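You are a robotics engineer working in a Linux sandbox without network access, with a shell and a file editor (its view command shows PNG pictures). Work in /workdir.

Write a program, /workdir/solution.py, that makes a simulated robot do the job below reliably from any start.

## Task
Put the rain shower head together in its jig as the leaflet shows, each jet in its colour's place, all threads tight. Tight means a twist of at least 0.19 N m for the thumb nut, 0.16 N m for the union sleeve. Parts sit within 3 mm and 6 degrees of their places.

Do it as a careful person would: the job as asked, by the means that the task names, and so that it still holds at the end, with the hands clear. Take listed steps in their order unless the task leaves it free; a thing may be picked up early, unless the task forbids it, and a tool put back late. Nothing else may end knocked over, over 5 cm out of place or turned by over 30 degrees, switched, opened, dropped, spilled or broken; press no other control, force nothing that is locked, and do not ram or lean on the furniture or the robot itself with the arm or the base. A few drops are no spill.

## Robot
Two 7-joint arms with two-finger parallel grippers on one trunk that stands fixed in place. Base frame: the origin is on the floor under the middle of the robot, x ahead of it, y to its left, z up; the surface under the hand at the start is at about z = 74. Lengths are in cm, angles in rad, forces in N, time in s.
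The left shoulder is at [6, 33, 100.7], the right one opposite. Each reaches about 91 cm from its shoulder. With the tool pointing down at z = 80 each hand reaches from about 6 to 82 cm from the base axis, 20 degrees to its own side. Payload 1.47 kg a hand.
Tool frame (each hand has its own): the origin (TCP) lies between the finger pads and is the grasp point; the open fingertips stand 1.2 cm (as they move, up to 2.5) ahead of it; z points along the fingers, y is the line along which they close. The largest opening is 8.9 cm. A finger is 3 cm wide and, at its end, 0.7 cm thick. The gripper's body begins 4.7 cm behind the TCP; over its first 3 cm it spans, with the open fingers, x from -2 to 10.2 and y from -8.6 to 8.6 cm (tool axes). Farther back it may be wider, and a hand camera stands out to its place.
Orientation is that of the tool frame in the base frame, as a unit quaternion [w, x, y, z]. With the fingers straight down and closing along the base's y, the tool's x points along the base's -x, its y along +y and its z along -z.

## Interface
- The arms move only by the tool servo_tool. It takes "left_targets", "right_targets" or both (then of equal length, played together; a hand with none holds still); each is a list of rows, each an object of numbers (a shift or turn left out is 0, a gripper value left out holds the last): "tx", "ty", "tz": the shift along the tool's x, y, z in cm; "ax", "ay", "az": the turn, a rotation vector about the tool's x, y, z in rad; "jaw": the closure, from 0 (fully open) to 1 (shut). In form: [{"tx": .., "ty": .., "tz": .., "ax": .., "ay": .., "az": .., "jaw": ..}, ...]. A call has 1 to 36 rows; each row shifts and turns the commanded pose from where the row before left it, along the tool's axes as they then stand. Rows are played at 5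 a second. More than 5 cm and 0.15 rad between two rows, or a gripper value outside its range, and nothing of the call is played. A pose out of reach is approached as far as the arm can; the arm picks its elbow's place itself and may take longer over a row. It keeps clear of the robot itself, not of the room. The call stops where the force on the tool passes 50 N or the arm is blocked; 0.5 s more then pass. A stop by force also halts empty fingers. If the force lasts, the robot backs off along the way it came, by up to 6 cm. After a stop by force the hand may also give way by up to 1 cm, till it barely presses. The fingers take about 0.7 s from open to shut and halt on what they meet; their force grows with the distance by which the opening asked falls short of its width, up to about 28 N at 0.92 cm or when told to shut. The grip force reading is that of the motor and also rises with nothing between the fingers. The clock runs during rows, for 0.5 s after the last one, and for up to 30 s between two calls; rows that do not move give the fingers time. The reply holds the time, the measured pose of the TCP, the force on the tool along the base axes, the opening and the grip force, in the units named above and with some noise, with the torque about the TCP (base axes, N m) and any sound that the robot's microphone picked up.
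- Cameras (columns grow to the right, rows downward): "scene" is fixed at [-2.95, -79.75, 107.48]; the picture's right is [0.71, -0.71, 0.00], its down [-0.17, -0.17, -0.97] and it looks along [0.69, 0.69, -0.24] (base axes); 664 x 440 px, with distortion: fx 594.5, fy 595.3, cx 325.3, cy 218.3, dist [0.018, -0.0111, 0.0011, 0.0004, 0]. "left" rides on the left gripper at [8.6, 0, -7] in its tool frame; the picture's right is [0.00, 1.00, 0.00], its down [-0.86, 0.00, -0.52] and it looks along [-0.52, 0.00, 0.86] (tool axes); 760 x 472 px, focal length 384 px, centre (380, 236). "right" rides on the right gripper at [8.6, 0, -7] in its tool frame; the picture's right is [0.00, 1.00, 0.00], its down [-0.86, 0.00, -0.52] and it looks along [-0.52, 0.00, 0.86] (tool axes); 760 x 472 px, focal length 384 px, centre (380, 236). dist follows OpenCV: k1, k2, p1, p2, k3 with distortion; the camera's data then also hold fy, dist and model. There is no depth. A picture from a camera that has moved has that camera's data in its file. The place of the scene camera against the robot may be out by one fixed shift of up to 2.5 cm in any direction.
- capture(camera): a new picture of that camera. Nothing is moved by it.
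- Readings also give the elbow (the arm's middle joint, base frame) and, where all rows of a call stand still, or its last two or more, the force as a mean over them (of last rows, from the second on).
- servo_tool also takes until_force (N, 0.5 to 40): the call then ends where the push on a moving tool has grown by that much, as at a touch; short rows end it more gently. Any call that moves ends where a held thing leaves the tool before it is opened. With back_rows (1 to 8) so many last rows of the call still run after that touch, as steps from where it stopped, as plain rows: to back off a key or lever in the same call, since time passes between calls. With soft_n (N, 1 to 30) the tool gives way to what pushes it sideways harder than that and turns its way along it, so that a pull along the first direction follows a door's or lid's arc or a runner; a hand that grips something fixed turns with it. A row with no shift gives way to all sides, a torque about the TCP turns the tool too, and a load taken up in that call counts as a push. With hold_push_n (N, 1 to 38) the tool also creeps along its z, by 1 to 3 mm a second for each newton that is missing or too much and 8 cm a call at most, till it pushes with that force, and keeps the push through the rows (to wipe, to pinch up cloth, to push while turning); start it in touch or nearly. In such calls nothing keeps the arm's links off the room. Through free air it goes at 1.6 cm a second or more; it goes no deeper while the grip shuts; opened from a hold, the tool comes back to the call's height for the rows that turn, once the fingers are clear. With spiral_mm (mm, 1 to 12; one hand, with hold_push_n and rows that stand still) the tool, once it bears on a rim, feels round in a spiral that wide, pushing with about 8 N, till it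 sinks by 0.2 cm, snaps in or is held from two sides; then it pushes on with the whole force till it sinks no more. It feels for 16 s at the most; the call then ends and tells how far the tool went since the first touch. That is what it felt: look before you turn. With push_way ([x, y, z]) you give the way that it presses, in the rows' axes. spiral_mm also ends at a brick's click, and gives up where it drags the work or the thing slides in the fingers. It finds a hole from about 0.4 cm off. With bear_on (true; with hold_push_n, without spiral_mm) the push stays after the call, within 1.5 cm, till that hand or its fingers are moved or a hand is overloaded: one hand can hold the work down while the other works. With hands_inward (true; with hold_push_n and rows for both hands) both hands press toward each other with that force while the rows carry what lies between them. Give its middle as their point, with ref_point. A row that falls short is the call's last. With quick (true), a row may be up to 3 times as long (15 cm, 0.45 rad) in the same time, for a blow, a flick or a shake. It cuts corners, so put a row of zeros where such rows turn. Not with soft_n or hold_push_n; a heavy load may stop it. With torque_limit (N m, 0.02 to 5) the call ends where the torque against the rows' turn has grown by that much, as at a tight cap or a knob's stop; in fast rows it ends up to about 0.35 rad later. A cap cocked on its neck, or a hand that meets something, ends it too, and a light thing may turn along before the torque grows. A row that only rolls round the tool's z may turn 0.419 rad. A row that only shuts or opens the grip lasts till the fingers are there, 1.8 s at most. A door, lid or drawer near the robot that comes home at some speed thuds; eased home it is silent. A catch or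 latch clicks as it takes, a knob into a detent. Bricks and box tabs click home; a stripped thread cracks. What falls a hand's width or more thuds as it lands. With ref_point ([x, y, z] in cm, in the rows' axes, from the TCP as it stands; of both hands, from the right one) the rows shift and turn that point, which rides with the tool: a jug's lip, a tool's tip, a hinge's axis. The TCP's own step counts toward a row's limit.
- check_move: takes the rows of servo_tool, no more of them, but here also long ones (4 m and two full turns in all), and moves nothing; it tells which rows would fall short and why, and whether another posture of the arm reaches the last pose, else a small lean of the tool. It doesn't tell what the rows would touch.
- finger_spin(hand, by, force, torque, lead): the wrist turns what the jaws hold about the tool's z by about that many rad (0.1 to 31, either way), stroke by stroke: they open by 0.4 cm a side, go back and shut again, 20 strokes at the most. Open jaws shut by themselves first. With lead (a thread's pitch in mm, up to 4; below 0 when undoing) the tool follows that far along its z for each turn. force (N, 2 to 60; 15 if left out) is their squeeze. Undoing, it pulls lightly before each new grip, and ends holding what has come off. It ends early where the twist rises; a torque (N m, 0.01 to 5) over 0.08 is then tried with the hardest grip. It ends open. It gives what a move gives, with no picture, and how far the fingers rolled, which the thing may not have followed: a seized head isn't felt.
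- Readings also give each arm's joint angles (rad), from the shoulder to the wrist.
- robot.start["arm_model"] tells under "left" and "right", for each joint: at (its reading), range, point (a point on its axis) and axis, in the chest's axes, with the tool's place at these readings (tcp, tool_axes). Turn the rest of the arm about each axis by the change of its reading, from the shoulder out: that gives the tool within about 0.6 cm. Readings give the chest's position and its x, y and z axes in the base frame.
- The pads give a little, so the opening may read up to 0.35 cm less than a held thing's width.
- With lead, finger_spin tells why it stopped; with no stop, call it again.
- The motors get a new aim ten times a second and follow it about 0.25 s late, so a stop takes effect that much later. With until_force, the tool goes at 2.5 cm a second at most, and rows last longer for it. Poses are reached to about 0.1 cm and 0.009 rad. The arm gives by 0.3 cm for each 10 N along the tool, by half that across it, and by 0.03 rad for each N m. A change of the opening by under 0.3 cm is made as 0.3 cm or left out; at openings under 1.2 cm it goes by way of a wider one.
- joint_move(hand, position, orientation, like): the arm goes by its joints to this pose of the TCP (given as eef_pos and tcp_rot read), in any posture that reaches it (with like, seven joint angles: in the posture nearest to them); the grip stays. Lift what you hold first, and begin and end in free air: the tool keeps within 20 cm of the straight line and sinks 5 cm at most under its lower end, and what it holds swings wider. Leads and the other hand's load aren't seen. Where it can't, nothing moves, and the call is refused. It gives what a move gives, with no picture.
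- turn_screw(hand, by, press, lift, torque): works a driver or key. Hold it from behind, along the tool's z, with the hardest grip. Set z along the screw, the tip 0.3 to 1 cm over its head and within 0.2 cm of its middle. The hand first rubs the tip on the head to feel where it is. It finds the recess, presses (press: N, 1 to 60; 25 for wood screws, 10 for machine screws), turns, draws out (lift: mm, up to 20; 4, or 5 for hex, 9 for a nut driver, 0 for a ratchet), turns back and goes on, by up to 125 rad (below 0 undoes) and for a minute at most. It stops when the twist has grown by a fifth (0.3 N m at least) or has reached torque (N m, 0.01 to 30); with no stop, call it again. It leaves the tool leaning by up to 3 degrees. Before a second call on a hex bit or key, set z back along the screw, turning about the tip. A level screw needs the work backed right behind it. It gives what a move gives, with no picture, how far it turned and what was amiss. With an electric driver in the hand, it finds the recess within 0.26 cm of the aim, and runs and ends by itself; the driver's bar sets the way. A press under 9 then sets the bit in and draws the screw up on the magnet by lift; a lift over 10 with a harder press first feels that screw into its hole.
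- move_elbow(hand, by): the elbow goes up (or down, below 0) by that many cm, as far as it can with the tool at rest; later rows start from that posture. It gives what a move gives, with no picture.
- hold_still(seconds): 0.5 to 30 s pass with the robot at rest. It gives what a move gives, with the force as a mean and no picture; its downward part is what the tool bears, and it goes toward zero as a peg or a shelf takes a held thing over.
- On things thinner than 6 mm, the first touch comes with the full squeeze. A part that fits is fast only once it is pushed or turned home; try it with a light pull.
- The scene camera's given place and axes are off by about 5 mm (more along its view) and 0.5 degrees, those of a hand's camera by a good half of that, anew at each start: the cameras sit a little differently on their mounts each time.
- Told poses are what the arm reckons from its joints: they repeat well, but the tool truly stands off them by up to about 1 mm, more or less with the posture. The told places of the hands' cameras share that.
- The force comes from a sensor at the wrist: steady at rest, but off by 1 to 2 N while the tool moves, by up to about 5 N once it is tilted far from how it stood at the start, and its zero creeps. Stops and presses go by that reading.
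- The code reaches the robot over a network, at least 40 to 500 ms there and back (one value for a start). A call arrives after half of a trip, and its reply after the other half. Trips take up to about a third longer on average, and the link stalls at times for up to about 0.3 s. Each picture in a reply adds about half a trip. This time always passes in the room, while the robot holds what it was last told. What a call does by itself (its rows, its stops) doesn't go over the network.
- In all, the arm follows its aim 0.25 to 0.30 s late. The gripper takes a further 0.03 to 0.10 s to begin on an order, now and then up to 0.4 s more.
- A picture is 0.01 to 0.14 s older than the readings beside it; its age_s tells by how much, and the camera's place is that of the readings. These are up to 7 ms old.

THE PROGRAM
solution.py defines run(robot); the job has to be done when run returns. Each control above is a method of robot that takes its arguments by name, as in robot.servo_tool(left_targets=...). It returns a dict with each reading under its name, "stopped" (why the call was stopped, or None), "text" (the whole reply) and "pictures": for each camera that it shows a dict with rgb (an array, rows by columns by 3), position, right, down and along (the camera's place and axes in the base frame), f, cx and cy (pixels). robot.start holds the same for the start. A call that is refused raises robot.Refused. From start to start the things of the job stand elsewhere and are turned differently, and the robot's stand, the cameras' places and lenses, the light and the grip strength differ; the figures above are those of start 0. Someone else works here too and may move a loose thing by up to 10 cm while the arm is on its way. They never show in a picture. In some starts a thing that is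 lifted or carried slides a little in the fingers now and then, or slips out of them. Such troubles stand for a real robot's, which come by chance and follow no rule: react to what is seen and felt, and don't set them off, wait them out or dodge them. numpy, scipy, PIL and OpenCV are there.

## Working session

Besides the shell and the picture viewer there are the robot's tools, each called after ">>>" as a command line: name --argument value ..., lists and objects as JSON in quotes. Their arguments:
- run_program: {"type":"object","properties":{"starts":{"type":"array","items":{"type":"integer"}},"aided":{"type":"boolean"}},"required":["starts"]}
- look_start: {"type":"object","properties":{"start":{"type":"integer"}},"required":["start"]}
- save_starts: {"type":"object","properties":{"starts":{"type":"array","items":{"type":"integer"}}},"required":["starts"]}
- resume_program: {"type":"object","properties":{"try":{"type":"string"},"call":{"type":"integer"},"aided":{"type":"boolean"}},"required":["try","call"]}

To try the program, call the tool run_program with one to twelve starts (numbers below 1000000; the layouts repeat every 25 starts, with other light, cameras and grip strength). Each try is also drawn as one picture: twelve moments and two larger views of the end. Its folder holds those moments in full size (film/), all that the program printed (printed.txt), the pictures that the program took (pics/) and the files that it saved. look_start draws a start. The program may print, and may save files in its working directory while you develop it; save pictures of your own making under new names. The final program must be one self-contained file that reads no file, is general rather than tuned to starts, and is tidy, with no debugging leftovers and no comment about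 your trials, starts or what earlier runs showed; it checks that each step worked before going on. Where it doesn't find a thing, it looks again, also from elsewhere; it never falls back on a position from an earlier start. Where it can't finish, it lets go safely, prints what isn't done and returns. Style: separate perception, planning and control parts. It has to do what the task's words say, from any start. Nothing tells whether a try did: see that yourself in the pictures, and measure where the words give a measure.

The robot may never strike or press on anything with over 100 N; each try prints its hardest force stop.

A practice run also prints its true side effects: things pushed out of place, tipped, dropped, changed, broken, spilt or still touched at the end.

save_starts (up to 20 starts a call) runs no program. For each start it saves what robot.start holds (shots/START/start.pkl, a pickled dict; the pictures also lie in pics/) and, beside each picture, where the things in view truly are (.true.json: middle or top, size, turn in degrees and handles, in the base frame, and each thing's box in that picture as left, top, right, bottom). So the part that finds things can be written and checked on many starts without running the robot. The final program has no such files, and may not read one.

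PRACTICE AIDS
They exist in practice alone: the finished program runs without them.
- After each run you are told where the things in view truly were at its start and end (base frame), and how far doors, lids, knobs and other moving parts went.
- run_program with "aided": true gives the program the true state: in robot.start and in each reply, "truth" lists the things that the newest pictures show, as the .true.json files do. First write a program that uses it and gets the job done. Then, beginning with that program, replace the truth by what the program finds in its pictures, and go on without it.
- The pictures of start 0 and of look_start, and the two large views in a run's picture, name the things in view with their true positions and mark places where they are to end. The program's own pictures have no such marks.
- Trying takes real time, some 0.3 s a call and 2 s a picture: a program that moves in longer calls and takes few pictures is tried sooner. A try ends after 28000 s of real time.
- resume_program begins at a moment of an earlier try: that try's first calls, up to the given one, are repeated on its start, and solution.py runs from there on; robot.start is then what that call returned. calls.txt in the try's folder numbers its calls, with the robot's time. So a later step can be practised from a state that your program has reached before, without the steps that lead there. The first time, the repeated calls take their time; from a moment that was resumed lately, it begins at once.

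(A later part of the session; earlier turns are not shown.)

```bash
cd /workdir && wc -l src/*.py && cat src/6_job.py
```

```text
   274 src/1_models.py
   464 src/2_perception.py
   174 src/3_scene.py
   484 src/4_planning.py
   175 src/5_control.py
   524 src/6_job.py
   116 src/9_dev.py
    10 src/x1.py
    15 src/x2.py
    14 src/x3.py
    37 src/x4.py
    27 src/x5.py
    47 src/x6.py
  2361 total


# =============================================================================
# The job
# =============================================================================

ATTEMPTS = 24               # for each seat; every new grip counts
VAIN_SEARCHES = 6           # in a row, after which a part counts as lost
MOST_TURNING = 70           # rad; no thread is longer
MOST_ROUNDS = 6             # of pulling a thread tight
TORQUE_MARGIN = 0.03        # over the torque from which a thread is tight
BACK_TWIST = 0.14           # that a tight thread withstands
BEAR_DOWN = 0.35            # the hand sinks so far on what it turns: a nut that is pressed down runs more smoothly
WRENCH_STEP = 0.03
SURVEY_HEIGHT = TABLE_Z + 27
SURVEYS = [[(47, 17), (70, 17), (72, 44), (49, 44)],        # x, and y to each arm's own side
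           [(42, 33), (60, 52), (78, 30), (58, 30), (52, 4)]]


class Job:
    def __init__(self, robot):
        self.robot = robot
        self.arms = [Arm(robot, "right"), Arm(robot, "left")]
        self.seats = leaflet_steps()
        self.scene = None
        self.last_place = None      # of the part that was handled last
        self.vain_searches = 0

    @property
    def to_do(self):
        return [seat for seat in self.seats if not seat.done]

    def run(self):
        self.get_bearings()
        while self.to_do:
            seat = min((seat for seat in self.to_do if seat.shape is self.to_do[0].shape), key=lambda seat: seat.rounds)
            if seat.attempts == ATTEMPTS or self.vain_searches == VAIN_SEARCHES:
                raise Trouble(f"gave up on the {seat.shape.name}")
            seat.attempts += 1
            self.scene.variety = 0.5 * max(0, seat.attempts - 4)
            try:
                if not seat.part:
                    self.bring(seat)
                if seat.part and seat.thread:
                    self.tighten(seat)
            except (Trouble, self.robot.Refused, ValueError) as trouble:
                print(f"{seat.shape.name}: {trouble}")
                self.let_go()
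            if seat.done:
                self.scene.tried.clear()
                print(f"{seat.shape.name}: fitted")

    def bring(self, seat):
        """Makes one move with a part for the seat: straight into it, or else to where it is easier to take."""
        if self.scene.missing(seat.shape):
            self.search(seat)
        if self.accept(seat):
            return
        thing, move, planner = self.choose(seat)
        self.scene.tried.append(move.pick)
        if planner is plan_nudge:
            self.nudge(thing, move)
        elif planner is plan_regrip:
            self.pick(thing, move)
            self.put_down(move)
        else:
            if seat.attempts > 1 or seat.shape not in KIT:
                self.inspect(move.arm, seat)
            self.pick(thing, move)
            goal = self.lay_seal(move, seat) if seat.shape is SEAL else self.insert(move, seat)
            move.arm.open(move.width + RELEASE_MARGIN)
            move.arm.go(move.arm.pose.raised(4 if seat.shape in KIT else 9), speed=1.5)
            self.confirm(seat.shape, goal, [move.arm.look()])
        self.accept(seat)

    def choose(self, seat):
        """A loose part for the seat, a move for it, and the planner that made the move."""
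        scene = self.scene
        things = sorted((thing for thing in scene.loose if thing.shape is seat.shape),
                        key=lambda thing: (not scene.on_jig(thing.middle), thing.upright, -thing.middle[1]))
        for thing in things:
            planners = [plan_regrip, plan_nudge]
            if not scene.on_jig(thing.middle):
                planners.insert(0, plan_fitting)
            elif seat.shape is SEAL and seat.holds(scene, thing, slack=5) and seat.attempts % 5:
                planners.reverse()
            for planner in planners:
                move = planner(scene, self.arms, thing, seat)
                if move:
                    return thing, move, planner
        scene.loose = [thing for thing in scene.loose if thing not in things]
        raise Trouble("there is no way to grip it" if things else "it is nowhere in sight")

    def accept(self, seat):
        """Counts a loose part that sits in the seat as fitted. Tells whether the seat is filled."""
        for thing in self.scene.loose:
            if seat.holds(self.scene, thing):
                self.scene.loose.remove(thing)
                self.scene.built.append(thing)
                seat.part = thing
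                break
        return seat.part is not None

    def vacate(self, seat):
        self.scene.built.remove(seat.part)
        seat.part, seat.started = None, False

    # ---- getting about ----

    def travel(self, arm, goal, opening=None):
        """Brings the arm to goal over whatever stands between, with the other arm out of the way."""
        for other in self.arms:
            if other is not arm and not other.resting:
                self.retire(other)
        with suppress(OutOfReach):
            if arm.held or not arm.wound_up:
                self.follow_route(arm, goal, opening)
            if arm.held or not arm.wound_up:
                return
        self.retire(arm)
        self.follow_route(arm, goal, opening)

    def retire(self, arm):
        with suppress(OutOfReach):
            self.follow_route(arm, arm.rest)
        arm.unwind()

    def follow_route(self, arm, goal, opening=None):
        way = [goal]
        if self.scene:
            balls = [hand_balls(arm.opening), part_balls(arm.held) if arm.held else hand_balls(opening or 0)]
            way = Room(self.scene).route(arm.shoulder, arm.pose, goal, np.vstack(balls))
        if way is None:
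            raise Trouble(f"the {arm.side} arm has no clear way")
        arm.go(*way, speed=CARRY_SPEED if arm.held else FREE_SPEED, opening=opening)

    def let_go(self):
        """Empties the hands, onto the table if there is a way, and brings them to rest."""
        for arm in self.arms:
            for _ in range(3):
                move = plan_put_down(self.scene, arm) if arm.held else None
                if move:
                    self.scene.variety += 1.5
                    with suppress(Trouble, self.robot.Refused):
                        self.put_down(move)
        for arm in self.arms:
            if arm.held:
                with suppress(Trouble, self.robot.Refused):
                    arm.go(arm.pose.raised(TABLE_Z + 2.5 - arm.pose.p[2]), speed=0.4, until_force=3)
            if arm.held or not arm.resting:
                self.last_place = arm.pose.p
                with suppress(Trouble, self.robot.Refused):
                    arm.open(arm.opening + RELEASE_MARGIN)
                    arm.go(arm.pose.raised(LOOK_HEIGHT))
                with suppress(Trouble, self.robot.Refused):
                    self.retire(arm)

    # ---- looking ----

    def survey(self, places):
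        views = []
        for arm in self.arms:
            for x, y in places:
                self.travel(arm, Pose([x, y * arm.sign, SURVEY_HEIGHT], hand_rotation(0, 30 * DEG)), 0)
                views.append(arm.look(wait=False))
        return views

    def look_round(self, point, height, count, arms=None):
        """Views of the point from up to count sides, by the nearest of the arms that gets there."""
        views = []
        for arm in sorted(arms or self.arms, key=lambda arm: flat_distance(arm.shoulder, point)):
            for pose in viewpoints(self.scene, arm, point, height, count - len(views)):
                with suppress(Trouble):
                    self.travel(arm, pose, 0)
                    views.append(arm.look())
            if len(views) == count:
                break
        return views

    def get_bearings(self):
        """Finds the jig, the leaflet and the parts, and calibrates the cameras on the face plate."""
        views = [View(self.robot.start["pictures"][arm.side], arm.camera, arm.opening) for arm in self.arms]
        for arm in self.arms:
            arm.face_forward()
            arm.unwind()
        for places in SURVEYS:
            views += self.survey(places)
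            plate, leaflet = find_flat(face_plate(), views, TABLE_Z + PLATE_LEVEL), find_leaflet(views)
            if plate.score > 0.2 and leaflet:
                break
        else:
            raise Trouble("the jig and its leaflet are not in sight")
        plate = plate.pose.raised(TABLE_Z + PLATE_LEVEL - plate.pose.p[2])
        self.scene, self.last_place = Scene(views, plate, leaflet), plate.p
        for arm in self.arms[::-1]:
            close = self.look_round(plate.p, 12, 4, [arm])
            far = [view for view in views if view.camera is arm.camera and view.sees(plate(HOLES)).all()]
            own = calibrate(arm.camera, close + far, plate) if close else plate
            if match(face_plate(), own, close)[0] < LIKELY:
                raise Trouble(f"the {arm.side} camera doesn't make out the face plate")
            arm.camera.offset = plate.p - own.p
            self.scene.plate = Pose(plate.p, own.R)
        self.scene.take_stock(views)
        for shape in (SEAL, COVER, *KIT):
            for _ in range(self.scene.missing(shape)):
                self.examine(self.scene.leads(shape, views)[:3])
        self.scene.note_clutter(views)

    def search(self, seat):
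        """Looks for a missing part: round the place where it was, in its seat, then all over the table."""
        def leads():
            yield from self.scene.leads(seat.shape, self.look_round(xyz(*self.last_place[:2], TABLE_Z), 16, 3))[:3]
            yield Thing(seat.shape, seat.pose(self.scene))
            for places in SURVEYS:
                yield from self.scene.leads(seat.shape, self.survey(places))[:3]
        self.examine(leads())
        at_hand = any(thing.shape is seat.shape for thing in self.scene.loose)
        self.vain_searches = 0 if at_hand else self.vain_searches + 1

    def examine(self, guesses):
        """Looks at one guess after the other from several sides till it is sure of a part,
        and lists the likeliest as loose."""
        found = []
        for guess in guesses:
            self.scene.loose.append(guess)
            try:
                views = self.look_round(guess.middle, 7 if guess.shape in KIT else 11, 3)
            finally:
                self.scene.loose.remove(guess)
            found += self.scene.identify(guess, views) if views else []
            if found and best(found).score > SURE:
                break
        if found:
            self.scene.loose.append(best(found))

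    def confirm(self, shape, goal, views):
        """Lists the part that should be at goal, after a closer look if the views leave a doubt."""
        self.last_place, thing = goal.p, find_seated(shape, goal, views) if views else None
        if thing:
            self.scene.loose.append(thing)
        else:
            self.examine([Thing(shape, goal)])

    def inspect(self, arm, seat):
        """Checks that the parts that lie open and unfastened in the shower head are still in their seats."""
        earlier = self.seats[:self.seats.index(seat)][::-1]
        exposed = list(itertools.takewhile(lambda other: not other.thread and other.shape is not COVER, earlier))
        if not exposed:
            return
        views = self.look_round(self.scene.plate(seat.foot * UP), 11, 1, [arm])
        if seat.shape in ON_PLATE:
            self.locate(seat, views)
        for other in exposed if seat.shape in ON_PLATE else exposed[:1]:
            goal = other.pose(self.scene) if seat.shape in ON_PLATE else other.part.pose
            self.vacate(other)
            self.confirm(other.shape, goal, views)
            if not self.accept(other):
                raise Trouble(f"the {other.shape.name} has left its seat")

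    def locate(self, seat, views):
        """Where the seat is now: the face plate has some play in the jig."""
        scene, goal = self.scene, seat.pose(self.scene)
        if views and seat.shape in ON_PLATE:
            filled = [i for i, hole in enumerate(scene.plate(HOLES))
                      if any(flat_distance(hole, thing.middle) < 1 for thing in scene.built if thing.shape in KIT)]
            seen = settle(face_plate(filled), scene.plate, views, 0.4, [1, 1, 0.03, 0, 0, 0.03])
            if seen.score > 0.25:
                scene.plate = seen.pose.raised(scene.plate.p[2] - seen.pose.p[2])
                return seat.pose(scene)
        elif views:
            mark = {NUT: STUD_END, LIMITER: SPIGOT, BALL_JOINT: LIMITER}.get(seat.shape, PIPE_END)
            seen = settle(mark, goal.raised(seat.entry - mark.height), views, 0.5, [1, 1, 0.01, 0, 0, 0])
            if seen.score > 0.25:
                return Pose([*seen.pose.p[:2], goal.p[2]], goal.R)
        raise Trouble("its seat can't be made out")

    # ---- handling ----

    def pick(self, thing, move):
        """Looks at the thing from close by, grips it and takes it clear of the table's edge."""
        arm, shape = move.arm, thing.shape
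        self.travel(arm, move.pick.raised(LOOK_HEIGHT), move.width + GRIP_MARGIN)
        overview = arm.look()
        seen = settle(shape, thing.pose, [overview], 0.8)
        self.scene.loose.remove(thing)
        if seen.score < min(LIKELY, 0.6 * thing.score):
            raise Trouble("it is no longer where it was")
        pick = move.pick.shifted(seen.middle - thing.middle)
        if shape not in KIT or 35 * DEG < thing.pose.tilt < 145 * DEG:
            pick = seen.pose @ thing.pose.inverse() @ move.pick
        if arm.go(pick.raised(0.7), speed=0.5, until_force=5):
            raise Trouble("the fingers meet something")
        arm.trim()
        if arm.go(pick, speed=0.4, until_force=5):
            arm.go(arm.pose.raised(0.1))
        if arm.pose.p[2] > pick.p[2] + 0.4 or not arm.grip(move.width, 0.75 if shape in JET_FOR_HOLE else None):
            raise Trouble("the fingers don't get hold of it")
        view = arm.look(wait=False)
        held = as_held(seen, view.tool).pose
        held.p[1] = as_held(seen, pick).pose.p[1]
        axes = turn(view.tool.yaw * UP)
        seen = settle(shape, view.tool @ held, [view], 0.15, [0.15, 0.1, 0.02, 0.01, 0.02, 0.05], axes)
        arm.held = Thing(shape, view.tool.inverse() @ seen.pose, seen.score)
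        way = plan_inland(self.scene, arm, overview) if shape in ROLLING else []
        if way:
            arm.go(*way, speed=0.5, until_force=5)

    @staticmethod
    def check_hold(arm, width, view):
        """Makes sure that the part still lies in the fingers as it was gripped."""
        if not arm.grips(width):
            arm.held = arm.held if arm.opening > max(0.15, width - 0.65) else None
            raise Trouble("it has slipped")
        if arm.held.shape is BALL_JOINT and arm.held.pose.tilt < 135 * DEG:
            arm.held.pose = find_sagged(arm.held, view).pose
        seen = find_held(arm.held, view)
        if np.linalg.norm(seen.middle - arm.held.middle) > 0.13 or seen.score < 0.45 * arm.held.score:
            raise Trouble("it has slid in the fingers")
        if seen.shape in KIT:
            view.hide(view.tool(part_balls(seen)[:, :3]), 3)

    def put_down(self, move):
        arm, held = move.arm, move.arm.held
        self.travel(arm, move.place.raised(1.5))
        for _ in range(3):
            if arm.pose.p[2] > move.place.p[2] + 0.15:
                arm.go(move.place.raised(-0.3), speed=0.15, until_force=2.5)
        left = Thing(held.shape, arm.pose @ held.pose)
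        arm.open(move.width + GRIP_MARGIN)
        arm.go(arm.pose.raised(LOOK_HEIGHT), speed=1.5)
        self.last_place = left.middle
        self.examine([left])

    def nudge(self, thing, move):
        arm = move.arm
        self.travel(arm, move.pick.raised(3), 0)
        if arm.go(move.pick, speed=0.4, until_force=5):
            raise Trouble("the fingers meet something")
        self.scene.loose.remove(thing)
        arm.go(move.place, speed=0.15, until_force=3.5)
        pushed = max(0, flat_distance(arm.pose.p, move.pick.p) - 1.5) * unit(move.place.p - move.pick.p)
        arm.go(move.pick, move.pick.raised(LOOK_HEIGHT), speed=1.0)
        self.last_place = thing.middle
        self.examine([Thing(thing.shape, thing.pose.shifted(pushed))])

    def insert(self, move, seat):
        """Lowers the held part into its seat. Returns where that is."""
        arm, shape, goal = move.arm, seat.shape, seat.pose(self.scene)
        hover = move.place.raised(seat.entry + 2.5)
        if shape in KIT:
            hover = sighting(hover, goal.p + seat.entry * UP, 0.05)
        hover = Room(self.scene).lift_clear(hover, np.vstack([hand_balls(arm.opening), part_balls(arm.held)]))
        for attempt in range(3):
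            self.travel(arm, hover)
            view = arm.look()
            self.check_hold(arm, move.width, view)
            if shape in KIT:
                goal = self.locate(seat, [view])
            home = aligned(arm.held, move.place, goal)
            arm.go(home.raised(arm.pose.p[2] - home.p[2]), home.raised(seat.entry + 0.7), speed=1.5)
            if self.lower(arm, home, seat.entry) or (attempt and self.feel_round(arm, home)):
                self.press_home(arm, seat)
                return goal
        raise Trouble("it doesn't go in")

    def press_home(self, arm, seat):
        """Presses the held part down. Stacked parts are also eased toward their axis, as their play adds up."""
        arm.push(4 if seat.thread else 8, soft_n=1.5)
        if seat.shape in STACKED:
            off = seat.pose(self.scene).p - arm.pose(arm.held.pose.p)
            arm.play([arm.aim.shifted(xyz(*np.clip(off[:2], -0.12, 0.12), 0))])

    @staticmethod
    def lower(arm, home, height):
        """Lowers the tool gently to home from just over this height. Tells whether it got there."""
        arm.align(home.raised(height + 0.35))
        arm.go(home.raised(height + 0.2), home.raised(-0.4), speed=0.15, until_force=3)
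        if not arm.is_down_at(home):
            arm.push(4, soft_n=1)
        return arm.is_down_at(home)

    def feel_round(self, arm, home):
        """Seeks the way in for a part that bears on a rim. Tells whether it was found."""
        for way in heading(YAWS[::4]):
            height = arm.pose.p[2] - home.p[2]
            arm.go(arm.pose.raised(0.4))
            if self.lower(arm, home.shifted(0.13 * way), height):
                return True
        arm.push(8, spiral_mm=3)
        return arm.is_down_at(home)

    def lay_seal(self, move, seat):
        """Lays the held seal frame round the studs. Returns where its seat is."""
        arm, goal = move.arm, seat.pose(self.scene)
        self.travel(arm, move.place.raised(seat.entry + 3))
        self.check_hold(arm, move.width, arm.look())
        home = aligned(arm.held, move.place, goal)
        over, behind, hooked, level = hook_poses(arm.held, home)
        arm.align(over)
        if arm.go(behind, speed=0.4, until_force=4) or arm.go(hooked, speed=0.4, until_force=10):
            arm.go(behind.raised(arm.pose.p[2] - behind.p[2]), over, speed=1.0)
            raise Trouble("it catches on a stud")
        arm.go(level, speed=0.3, until_force=15)
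        arm.go(home.raised(-0.3), speed=0.15, until_force=5)
        return goal

    # ---- threads ----

    def tighten(self, seat):
        """Runs the thread down and pulls it tight. A nut may snag on the cover till the others draw
        that down, so like threads count as tight only after a round in which none of them was loose."""
        thing, thread = seat.part, seat.thread
        level = seat.pose(self.scene).p[2] - thread.length
        home = Thing(thing.shape, Pose([*thing.middle[:2], level]))
        stroke = plan_stroke(self.scene, self.arms, home)
        if not stroke:
            raise Trouble("there is no room to turn it")
        arm, width, views = stroke.arm, thing.shape.hold.width, []
        for yaw in (max(stroke.last, stroke.first - 130 * DEG), stroke.first):
            self.travel(arm, stroke.pose(home, yaw).raised(4.5), width + RELEASE_MARGIN)
            views.append(arm.look())
        thing.pose = best(settle(thing.shape, home.pose.raised(rise), views, 0.5, [1, 1, 0.3, 0, 0, 0])
                          for rise in ([0, thread.length] if seat.started else [thread.length])).pose
        home.pose = Pose([*thing.middle[:2], level])
        if arm.go(stroke.pose(home, stroke.first), speed=0.5, until_force=5):
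            raise Trouble("the fingers don't get round it")
        rise = 0 if seat.rounds else min(thing.pose.p[2] - level, thread.length)
        was_fast = seat.rounds and self.is_fast(stroke, home)
        seat.started = True
        turned, borne = self.run_down(stroke, home, thread.torque, thread.angle(rise))
        if borne and turned > thread.angle(rise - 0.3):
            print(f"{thing.shape.name}: bears {borne:.2f} N m after {turned / (2 * np.pi):.1f} turns")
            thing.pose, seat.tight = home.pose, True
            seat.rounds += 1
            for other in self.seats:
                if (turned or not was_fast) and other.shape is seat.shape and other.rounds < MOST_ROUNDS:
                    other.tight = False
            arm.go(arm.aim.raised(4), speed=1.5)
            return
        if rise > 0.3 and self.take_off(stroke, home, turned + 3 if borne else 0):
            self.vacate(seat)
            arm.held = as_held(thing, stroke.pose(home, stroke.first))
        raise Trouble("its thread binds" if borne else "it doesn't come tight")

    def run_down(self, stroke, thing, torque, due):
        """Turns the thing in a light grip, stroke by stroke, till it bears the torque, as it should
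        from the angle due on. Returns how far that was, and what it bears, or None if too little."""
        arm, width = stroke.arm, thing.shape.hold.width
        arc = stroke.arc(thing, stroke.first, stroke.last)
        turned, stopped = 0, False
        while turned < MOST_TURNING:
            if stopped or turned >= due:
                further, borne = self.wrench(stroke, thing, torque, 14 if turned >= 0.85 * due else 3)
                turned += further
                if borne > torque + TORQUE_MARGIN:
                    return turned, borne
                arm.play(stroke.arc(thing, arm.yaw, stroke.first))
            arm.trim()
            stopped = arm.play([arc[0], width - 0.6, *(pose.raised(-BEAR_DOWN) for pose in arc)], torque_limit=0.1)
            turned += max(stroke.first - arm.yaw, 0.5)
            arm.play([width + RELEASE_MARGIN, *stroke.arc(thing, arm.yaw, stroke.first)])
        return turned, None

    @staticmethod
    def wrench(stroke, thing, torque, patience):
        """Turns the thing on in a hard grip, little by little. Returns how far it ran freely, and the
        twist that it bore. The pads twist a knurled part hardest as they ride off a flat, and hardly at all
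        just before the next: so it stops as they do, or else after as many slack steps as patience allows."""
        arm, axis, width = stroke.arm, thing.pose.p, thing.shape.hold.width
        arm.trim()
        zero = arm.twist(axis)
        arm.grip(width)
        arm.play([arm.aim.raised(-BEAR_DOWN)])
        borne, snug, enough, idle = [], arm.opening, torque + 4 * TORQUE_MARGIN, Counter()
        while patience and arm.grips(width) and arm.yaw > max(stroke.last - 0.15, stroke.first - 1.5):
            arm.play([arm.aim.turned(-WRENCH_STEP * UP, axis)])
            borne.append(arm.twist(axis) - zero)
            idle[arm.opening] += abs(borne[-1]) < 0.06
            if borne[-1] < 0.1:
                borne, snug, enough = [], arm.opening, torque + TORQUE_MARGIN
                patience -= 1
            elif max(borne[:-1], default=0) > enough and (arm.opening > snug + 0.02 or borne[-1] < 0.6 * max(borne)):
                break
        arm.open(width + RELEASE_MARGIN)
        free_steps = sum(count for count in idle.values() if count > 4)
        return free_steps * WRENCH_STEP, max(borne, default=0) + zero - arm.twist(axis)

    @staticmethod
    def is_fast(stroke, thing):
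        """Whether the thing withstands a light twist backward, as one that has only snagged doesn't."""
        arm, axis, width = stroke.arm, thing.pose.p, thing.shape.hold.width
        arm.play(stroke.arc(thing, arm.yaw, stroke.first - 0.5))
        arm.trim()
        zero, fast = arm.twist(axis), False
        arm.grip(width)
        for _ in range(32):
            arm.play([arm.aim.turned(0.02 * UP, axis)])
            fast = zero - arm.twist(axis) > BACK_TWIST
            if fast:
                break
        arm.open(width + RELEASE_MARGIN)
        arm.play(stroke.arc(thing, arm.yaw, stroke.first))
        return fast

    @staticmethod
    def take_off(stroke, thing, angle):
        """Turns the thing back by angle and pulls at it lightly. Tells whether it came off."""
        arm, width = stroke.arm, thing.shape.hold.width
        arc = stroke.arc(thing, stroke.first, stroke.last)
        arm.play(stroke.arc(thing, arm.yaw, stroke.first))
        for _ in range(int(np.ceil(angle / (stroke.first - stroke.last)))):
            arm.play([width + RELEASE_MARGIN, *arc])
            arm.trim()
            arm.play([0, *arc[::-1]])
        return arm.grip(width) and not arm.go(arm.aim.raised(1.5), speed=0.15, until_force=3)


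def run(robot):
    job = Job(robot)
    try:
        job.run()
    except (Trouble, robot.Refused, ValueError) as trouble:
        print(f"Stopped: {trouble}. Not done: {', '.join(seat.shape.name for seat in job.to_do)}.")
    job.let_go()
```

```bash
cd /workdir && cat src/5_control.py && cat dev/lib.py
```

```text
# =============================================================================
# Control
# =============================================================================

MAX_ROWS = 36
EASY_POSTURE = [0.0, 0.3, 0.0, 1.7, 0.0, 1.0, 0.0]


class Trouble(Exception):
    """A step didn't go as planned; it may be tried again."""


class OutOfReach(Trouble):
    """The arm, in the posture that it has, didn't get to its aim."""


def jaw(opening):
    return {"jaw": float(np.clip(1 - opening / MAX_OPENING, 0, 1))}


def row(start, goal):
    step = start.inverse() @ goal
    values = np.r_[step.p, Rotation.from_matrix(step.R).as_rotvec()].round(5)
    return {key: float(value) for key, value in zip(("tx", "ty", "tz", "ax", "ay", "az"), values) if value}


def eased(rows_at_full_speed):
    """The share of a way that is done after each row, with a gentle start and end."""
    for count in itertools.count(1):
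        speeds = np.minimum(np.minimum(np.arange(1, count + 1) / 2, np.arange(count, 0, -1) / 3), 1)
        if speeds.sum() >= rows_at_full_speed:
            return np.cumsum(speeds) / speeds.sum()


class Arm:
    """One arm with its gripper and camera. Its poses are in the frame that both arms share."""

    def __init__(self, robot, side):
        self.robot, self.side = robot, side
        self.sign = 1 if side == "left" else -1
        self.shoulder = np.add(robot.start["chest position"], robot.start["arm_model"][side]["point"][0])
        self.rest = Pose([59, 56 * self.sign, TABLE_Z + 16], hand_rotation(20 * DEG * self.sign, 0))
        self.camera = Camera()
        self.reading_offset = np.zeros(3)
        self.held = None        # the part between the fingers, with its pose in the tool frame
        self.read(robot.start)
        self.aim = self.pose    # where the rows played so far should have brought the tool

    def read(self, reply):
        w, x, y, z = reply[f"{self.side}_tcp_rot"]
        rotation = Rotation.from_quat([x, y, z, w]).as_matrix()
        self.pose = Pose(reply[f"{self.side}_eef_pos"] + self.reading_offset, rotation)
        self.force, self.torque, self.joints = (np.array(reply[f"{self.side}_{name}"])
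                                                for name in ("ft_force", "torque", "joint angles"))
        self.opening = reply[f"{self.side}_gripper_width"]

    @property
    def yaw(self):
        return hand_angles(self.pose, self.shoulder)[0]

    @property
    def resting(self):
        return flat_distance(self.pose.p, self.rest.p) < 3 and self.pose.p[2] > self.rest.p[2] - 1

    @property
    def wound_up(self):
        """Whether the joints have drifted so far that the arm no longer has its full reach."""
        return bool((abs(self.joints[:5:2]) > [2.1, 2.1, 1.75]).any())

    def is_down_at(self, goal):
        return self.pose.p[2] - goal.p[2] < 0.25

    def play(self, steps, opening=None, **options):
        """Plays the steps, each a tool pose or an opening of the fingers; opening is taken on
        the way. Tells whether one of the options ended them early."""
        rows = []
        for step in steps:
            if isinstance(step, Pose):
                rows.append(row(self.aim, step))
                self.aim = step
            else:
                rows.append(jaw(step))
        if opening is not None:
            rows[len(rows) // 2].update(jaw(opening))
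        stopped = None
        while rows and not stopped:
            reply = self.robot.servo_tool(**{f"{self.side}_targets": rows[:MAX_ROWS]}, **options)
            self.read(reply)
            rows, stopped = rows[MAX_ROWS:], reply["stopped"]
        if stopped or "out of reach" in reply["text"]:
            self.aim = self.pose
        if stopped and "left the tool" in stopped:
            self.held = None
            raise Trouble(f"it slipped out of the {self.side} hand")
        if stopped and not options:
            raise Trouble(f"the {self.side} arm {stopped}")
        return bool(stopped)

    def go(self, *goals, speed=FREE_SPEED, **options):
        """Moves through the goals. Tells whether one of the options ended the move early."""
        poses = [self.aim]
        for goal in goals:
            swing = np.linalg.norm(hand_angles(goal, self.shoulder) - hand_angles(poses[-1], self.shoulder))
            length = max(np.linalg.norm(goal.p - poses[-1].p) / speed, swing / TURN_SPEED)
            if length > 0.02 or goal is goals[-1]:
                poses += between(poses[-1], goal, self.shoulder, eased(length))
        ended_early = self.play(poses[1:], **options)
        if not ended_early and np.linalg.norm(self.pose.p - goals[-1].p) > 1.5:
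            self.aim = self.pose
            raise OutOfReach(f"the {self.side} arm fell short of its aim")
        return ended_early

    def trim(self):
        """In free air: takes in part of what the tool stands off its aim. The rest is chance."""
        self.aim = between(self.aim, self.pose, self.shoulder, [0.6])[0]

    def align(self, goal):
        """Moves to goal, in free air, as exactly as the arm can."""
        for _ in range(4):
            self.go(goal, speed=1.5)
            self.trim()
            if flat_distance(self.pose.p, goal.p) < 0.07 and abs(self.pose.p[2] - goal.p[2]) < 0.12:
                break

    def look(self, wait=True):
        """Takes a picture, by default once the arm has come to rest in free air."""
        if wait:
            self.play([self.aim])
            self.trim()
        view = View(self.robot.capture(camera=self.side)["pictures"][self.side], self.camera, self.opening)
        shift = view.tool.p - self.pose.p
        self.reading_offset += shift
        self.pose, self.aim = view.tool, self.aim.shifted(shift)
        return view

    def face_forward(self):
        """From the start: goes to rest, rolling the camera round the way that the wrist's range allows."""
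        start, yaw = self.aim, self.aim.yaw
        yaw += 2 * np.pi * round((self.joints[-1] - yaw) / (2 * np.pi))
        self.play([Pose(start.p + ramp(share, 0, np.array([0.8, 0.8, 1])) * (self.rest.p - start.p),
                        turn(share * (self.rest.yaw - yaw) * UP) @ start.R) for share in eased(28)], 0)

    def unwind(self):
        """At its rest: takes an easy posture again, if it can, where joints have drifted toward their ends."""
        if abs(self.joints[::2]).max() > 1.6:
            x, y, z, w = Rotation.from_matrix(self.rest.R).as_quat()
            with suppress(self.robot.Refused):
                self.read(self.robot.joint_move(hand=self.side, position=self.rest.raised(3).p.tolist(),
                                                orientation=[float(v) for v in (w, x, y, z)], like=EASY_POSTURE))
            self.aim = self.pose

    def push(self, force, **options):
        """Bears down with this force."""
        self.play([self.aim] * 5, hold_push_n=force, push_way=(-self.pose.R[2]).tolist(), **options)
        self.aim = self.pose

    def grip(self, width, squeeze=None):
        """Shuts the fingers on something this wide, by squeeze more than that or else with
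        full force. Tells whether they met it."""
        self.play([width + 0.45, width - squeeze if squeeze else 0])
        return self.grips(width)

    def grips(self, width):
        return max(0.15, width - 0.5) < self.opening < width + 0.35

    def open(self, opening):
        self.held = None
        self.play([opening])
        self.aim = self.pose

    def twist(self, axis_point):
        """The torque on the tool about the upright line through axis_point."""
        return self.torque[2] + np.cross(self.pose.p - axis_point, self.force)[2] / 100
import sys,glob,json,pickle,time,os
sys.path.insert(0,'/workdir/dev')
from top import load
from mont import mont
for _f in sorted(glob.glob('/workdir/src/[0-8]_*.py')): exec(compile(open(_f).read(),_f,'exec'))
np.set_printoptions(precision=2,suppress=True,linewidth=170)
def crop(view,shape,pose,size=200,half=None,label='',dots=True):
    c=pose(shape.middle); u=view.project(c); d=view.pose.inverse()(c)[2]
    h=(half or (3.2 if isinstance(shape,Round) else 12))*384/d; s=size/2/h
    M=np.array([[s,0,size/2-s*u[0]],[0,s,size/2-s*u[1]]])
    src=(255*(view.rgb[...,::-1]/255)**0.7); src[view.clear==0]*=[1.3,0.8,0.8]
    im=cv2.warpAffine(src,M,(size,size),flags=cv2.INTER_CUBIC).clip(0,255).astype(np.uint8)
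    if dots:
      for q in view.outline(shape,pose)[1]@M[:,:2].T+M[:,2]:
        if 0<=q[0]<size-1 and 0<=q[1]<size-1: im[int(q[1]):int(q[1])+2,int(q[0]):int(q[0])+2]=(255,0,255)
    im=im[::-1,::-1].copy(); cv2.putText(im,label,(2,12),0,0.42,(0,255,255)); return im
SHAPES={s.name:s for s in (*KIT,SEAL,COVER,STUD_END,SPIGOT,PIPE_END,face_plate())}
class Run:
    def __init__(s,name):
        s.d='/workdir/runs/'+name; s.D=pickle.load(open(s.d+'/dev.pkl','rb')); s.cams={}
        for k,(m,o) in s.D['cams'].items(): c=s.cams[k]=Camera(); c.mount,c.offset=m,o
        s.files=sorted((f for f in glob.glob(s.d+'/pics/*.png') if not os.path.basename(f).startswith('000')),key=lambda f:int(os.path.basename(f).split('_')[0]))
        s.tags=[t for t,_ in s.D['views'] if t[0]]; s.truth={t[0]:T for t,T in s.D['views']}
    def view(s,call):
        i=[t[0] for t in s.tags].index(call); _,side,op=s.tags[i]; assert side in s.files[i]
        v=View(load(s.files[i]),s.cams[side],op); v.tag=s.tags[i]; return v
    def scene(s,k=0,stock=False):
        call,tags,pp,pR,lp,lR,cl,(lo,bu),*s.arg=s.D['stocks'][k]
        V0=[s.view(t[0]) for t in s.D['stocks'][0][1] if t[0]]
        sc=Scene(V0,Pose(pp,pR),Pose(lp,lR)); sc.clutter=cl
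        sc.loose,sc.built=([Thing(SHAPES[n],Pose(p,R)) for n,p,R in l] for l in (lo,bu))
        V=[s.view(t[0]) for t in tags if t[0]] if k else V0
        if stock: sc.take_stock(V); k or sc.note_clutter(V)
        return sc,V
class A:
    def __init__(s,side): s.side=side; s.sign=1 if side=='left' else -1; s.shoulder=np.array([6,33.*s.sign,100.7])
arms=[A('right'),A('left')]
def ang(p,a): return np.round(hand_angles(p,a.shoulder)[:2]/DEG).astype(int).tolist()
class Clean:
    """A run of the clean build: redoes the bearings from its pictures."""
    def __init__(s,name):
        s.d='/workdir/runs/'+name; s.cams={k:Camera() for k in('right','left')}
        s.files=sorted((f for f in glob.glob(s.d+'/pics/*.png') if not os.path.basename(f).startswith('000')),key=lambda f:int(os.path.basename(f).split('_')[0]))
        V=s.V=[View(load(f'{s.d}/pics/000_{k}.png'),s.cams[k],8.89) for k in('right','left')]+[s.view(i) for i in range(8)]
        plate,s.leaflet=find_flat(face_plate(),V,TABLE_Z+PLATE_LEVEL),find_leaflet(V); s.score=plate.score
        plate=plate.pose.raised(TABLE_Z+PLATE_LEVEL-plate.pose.p[2]); s.scene=Scene(V,plate,s.leaflet); s.own=[]
        for k,i in(('left',8),('right',12)):
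            close=[s.view(j) for j in range(i,i+4)]; far=[v for v in V if v.camera is s.cams[k] and v.sees(plate(HOLES)).all()]
            own=calibrate(s.cams[k],close+far,plate); s.own.append(match(face_plate(),own,close)[0]); s.cams[k].offset=plate.p-own.p; s.scene.plate=Pose(plate.p,own.R)
    def view(s,i,op=0):
        f=s.files[i]; return View(load(f),s.cams['left' if 'left' in f else 'right'],op)
```

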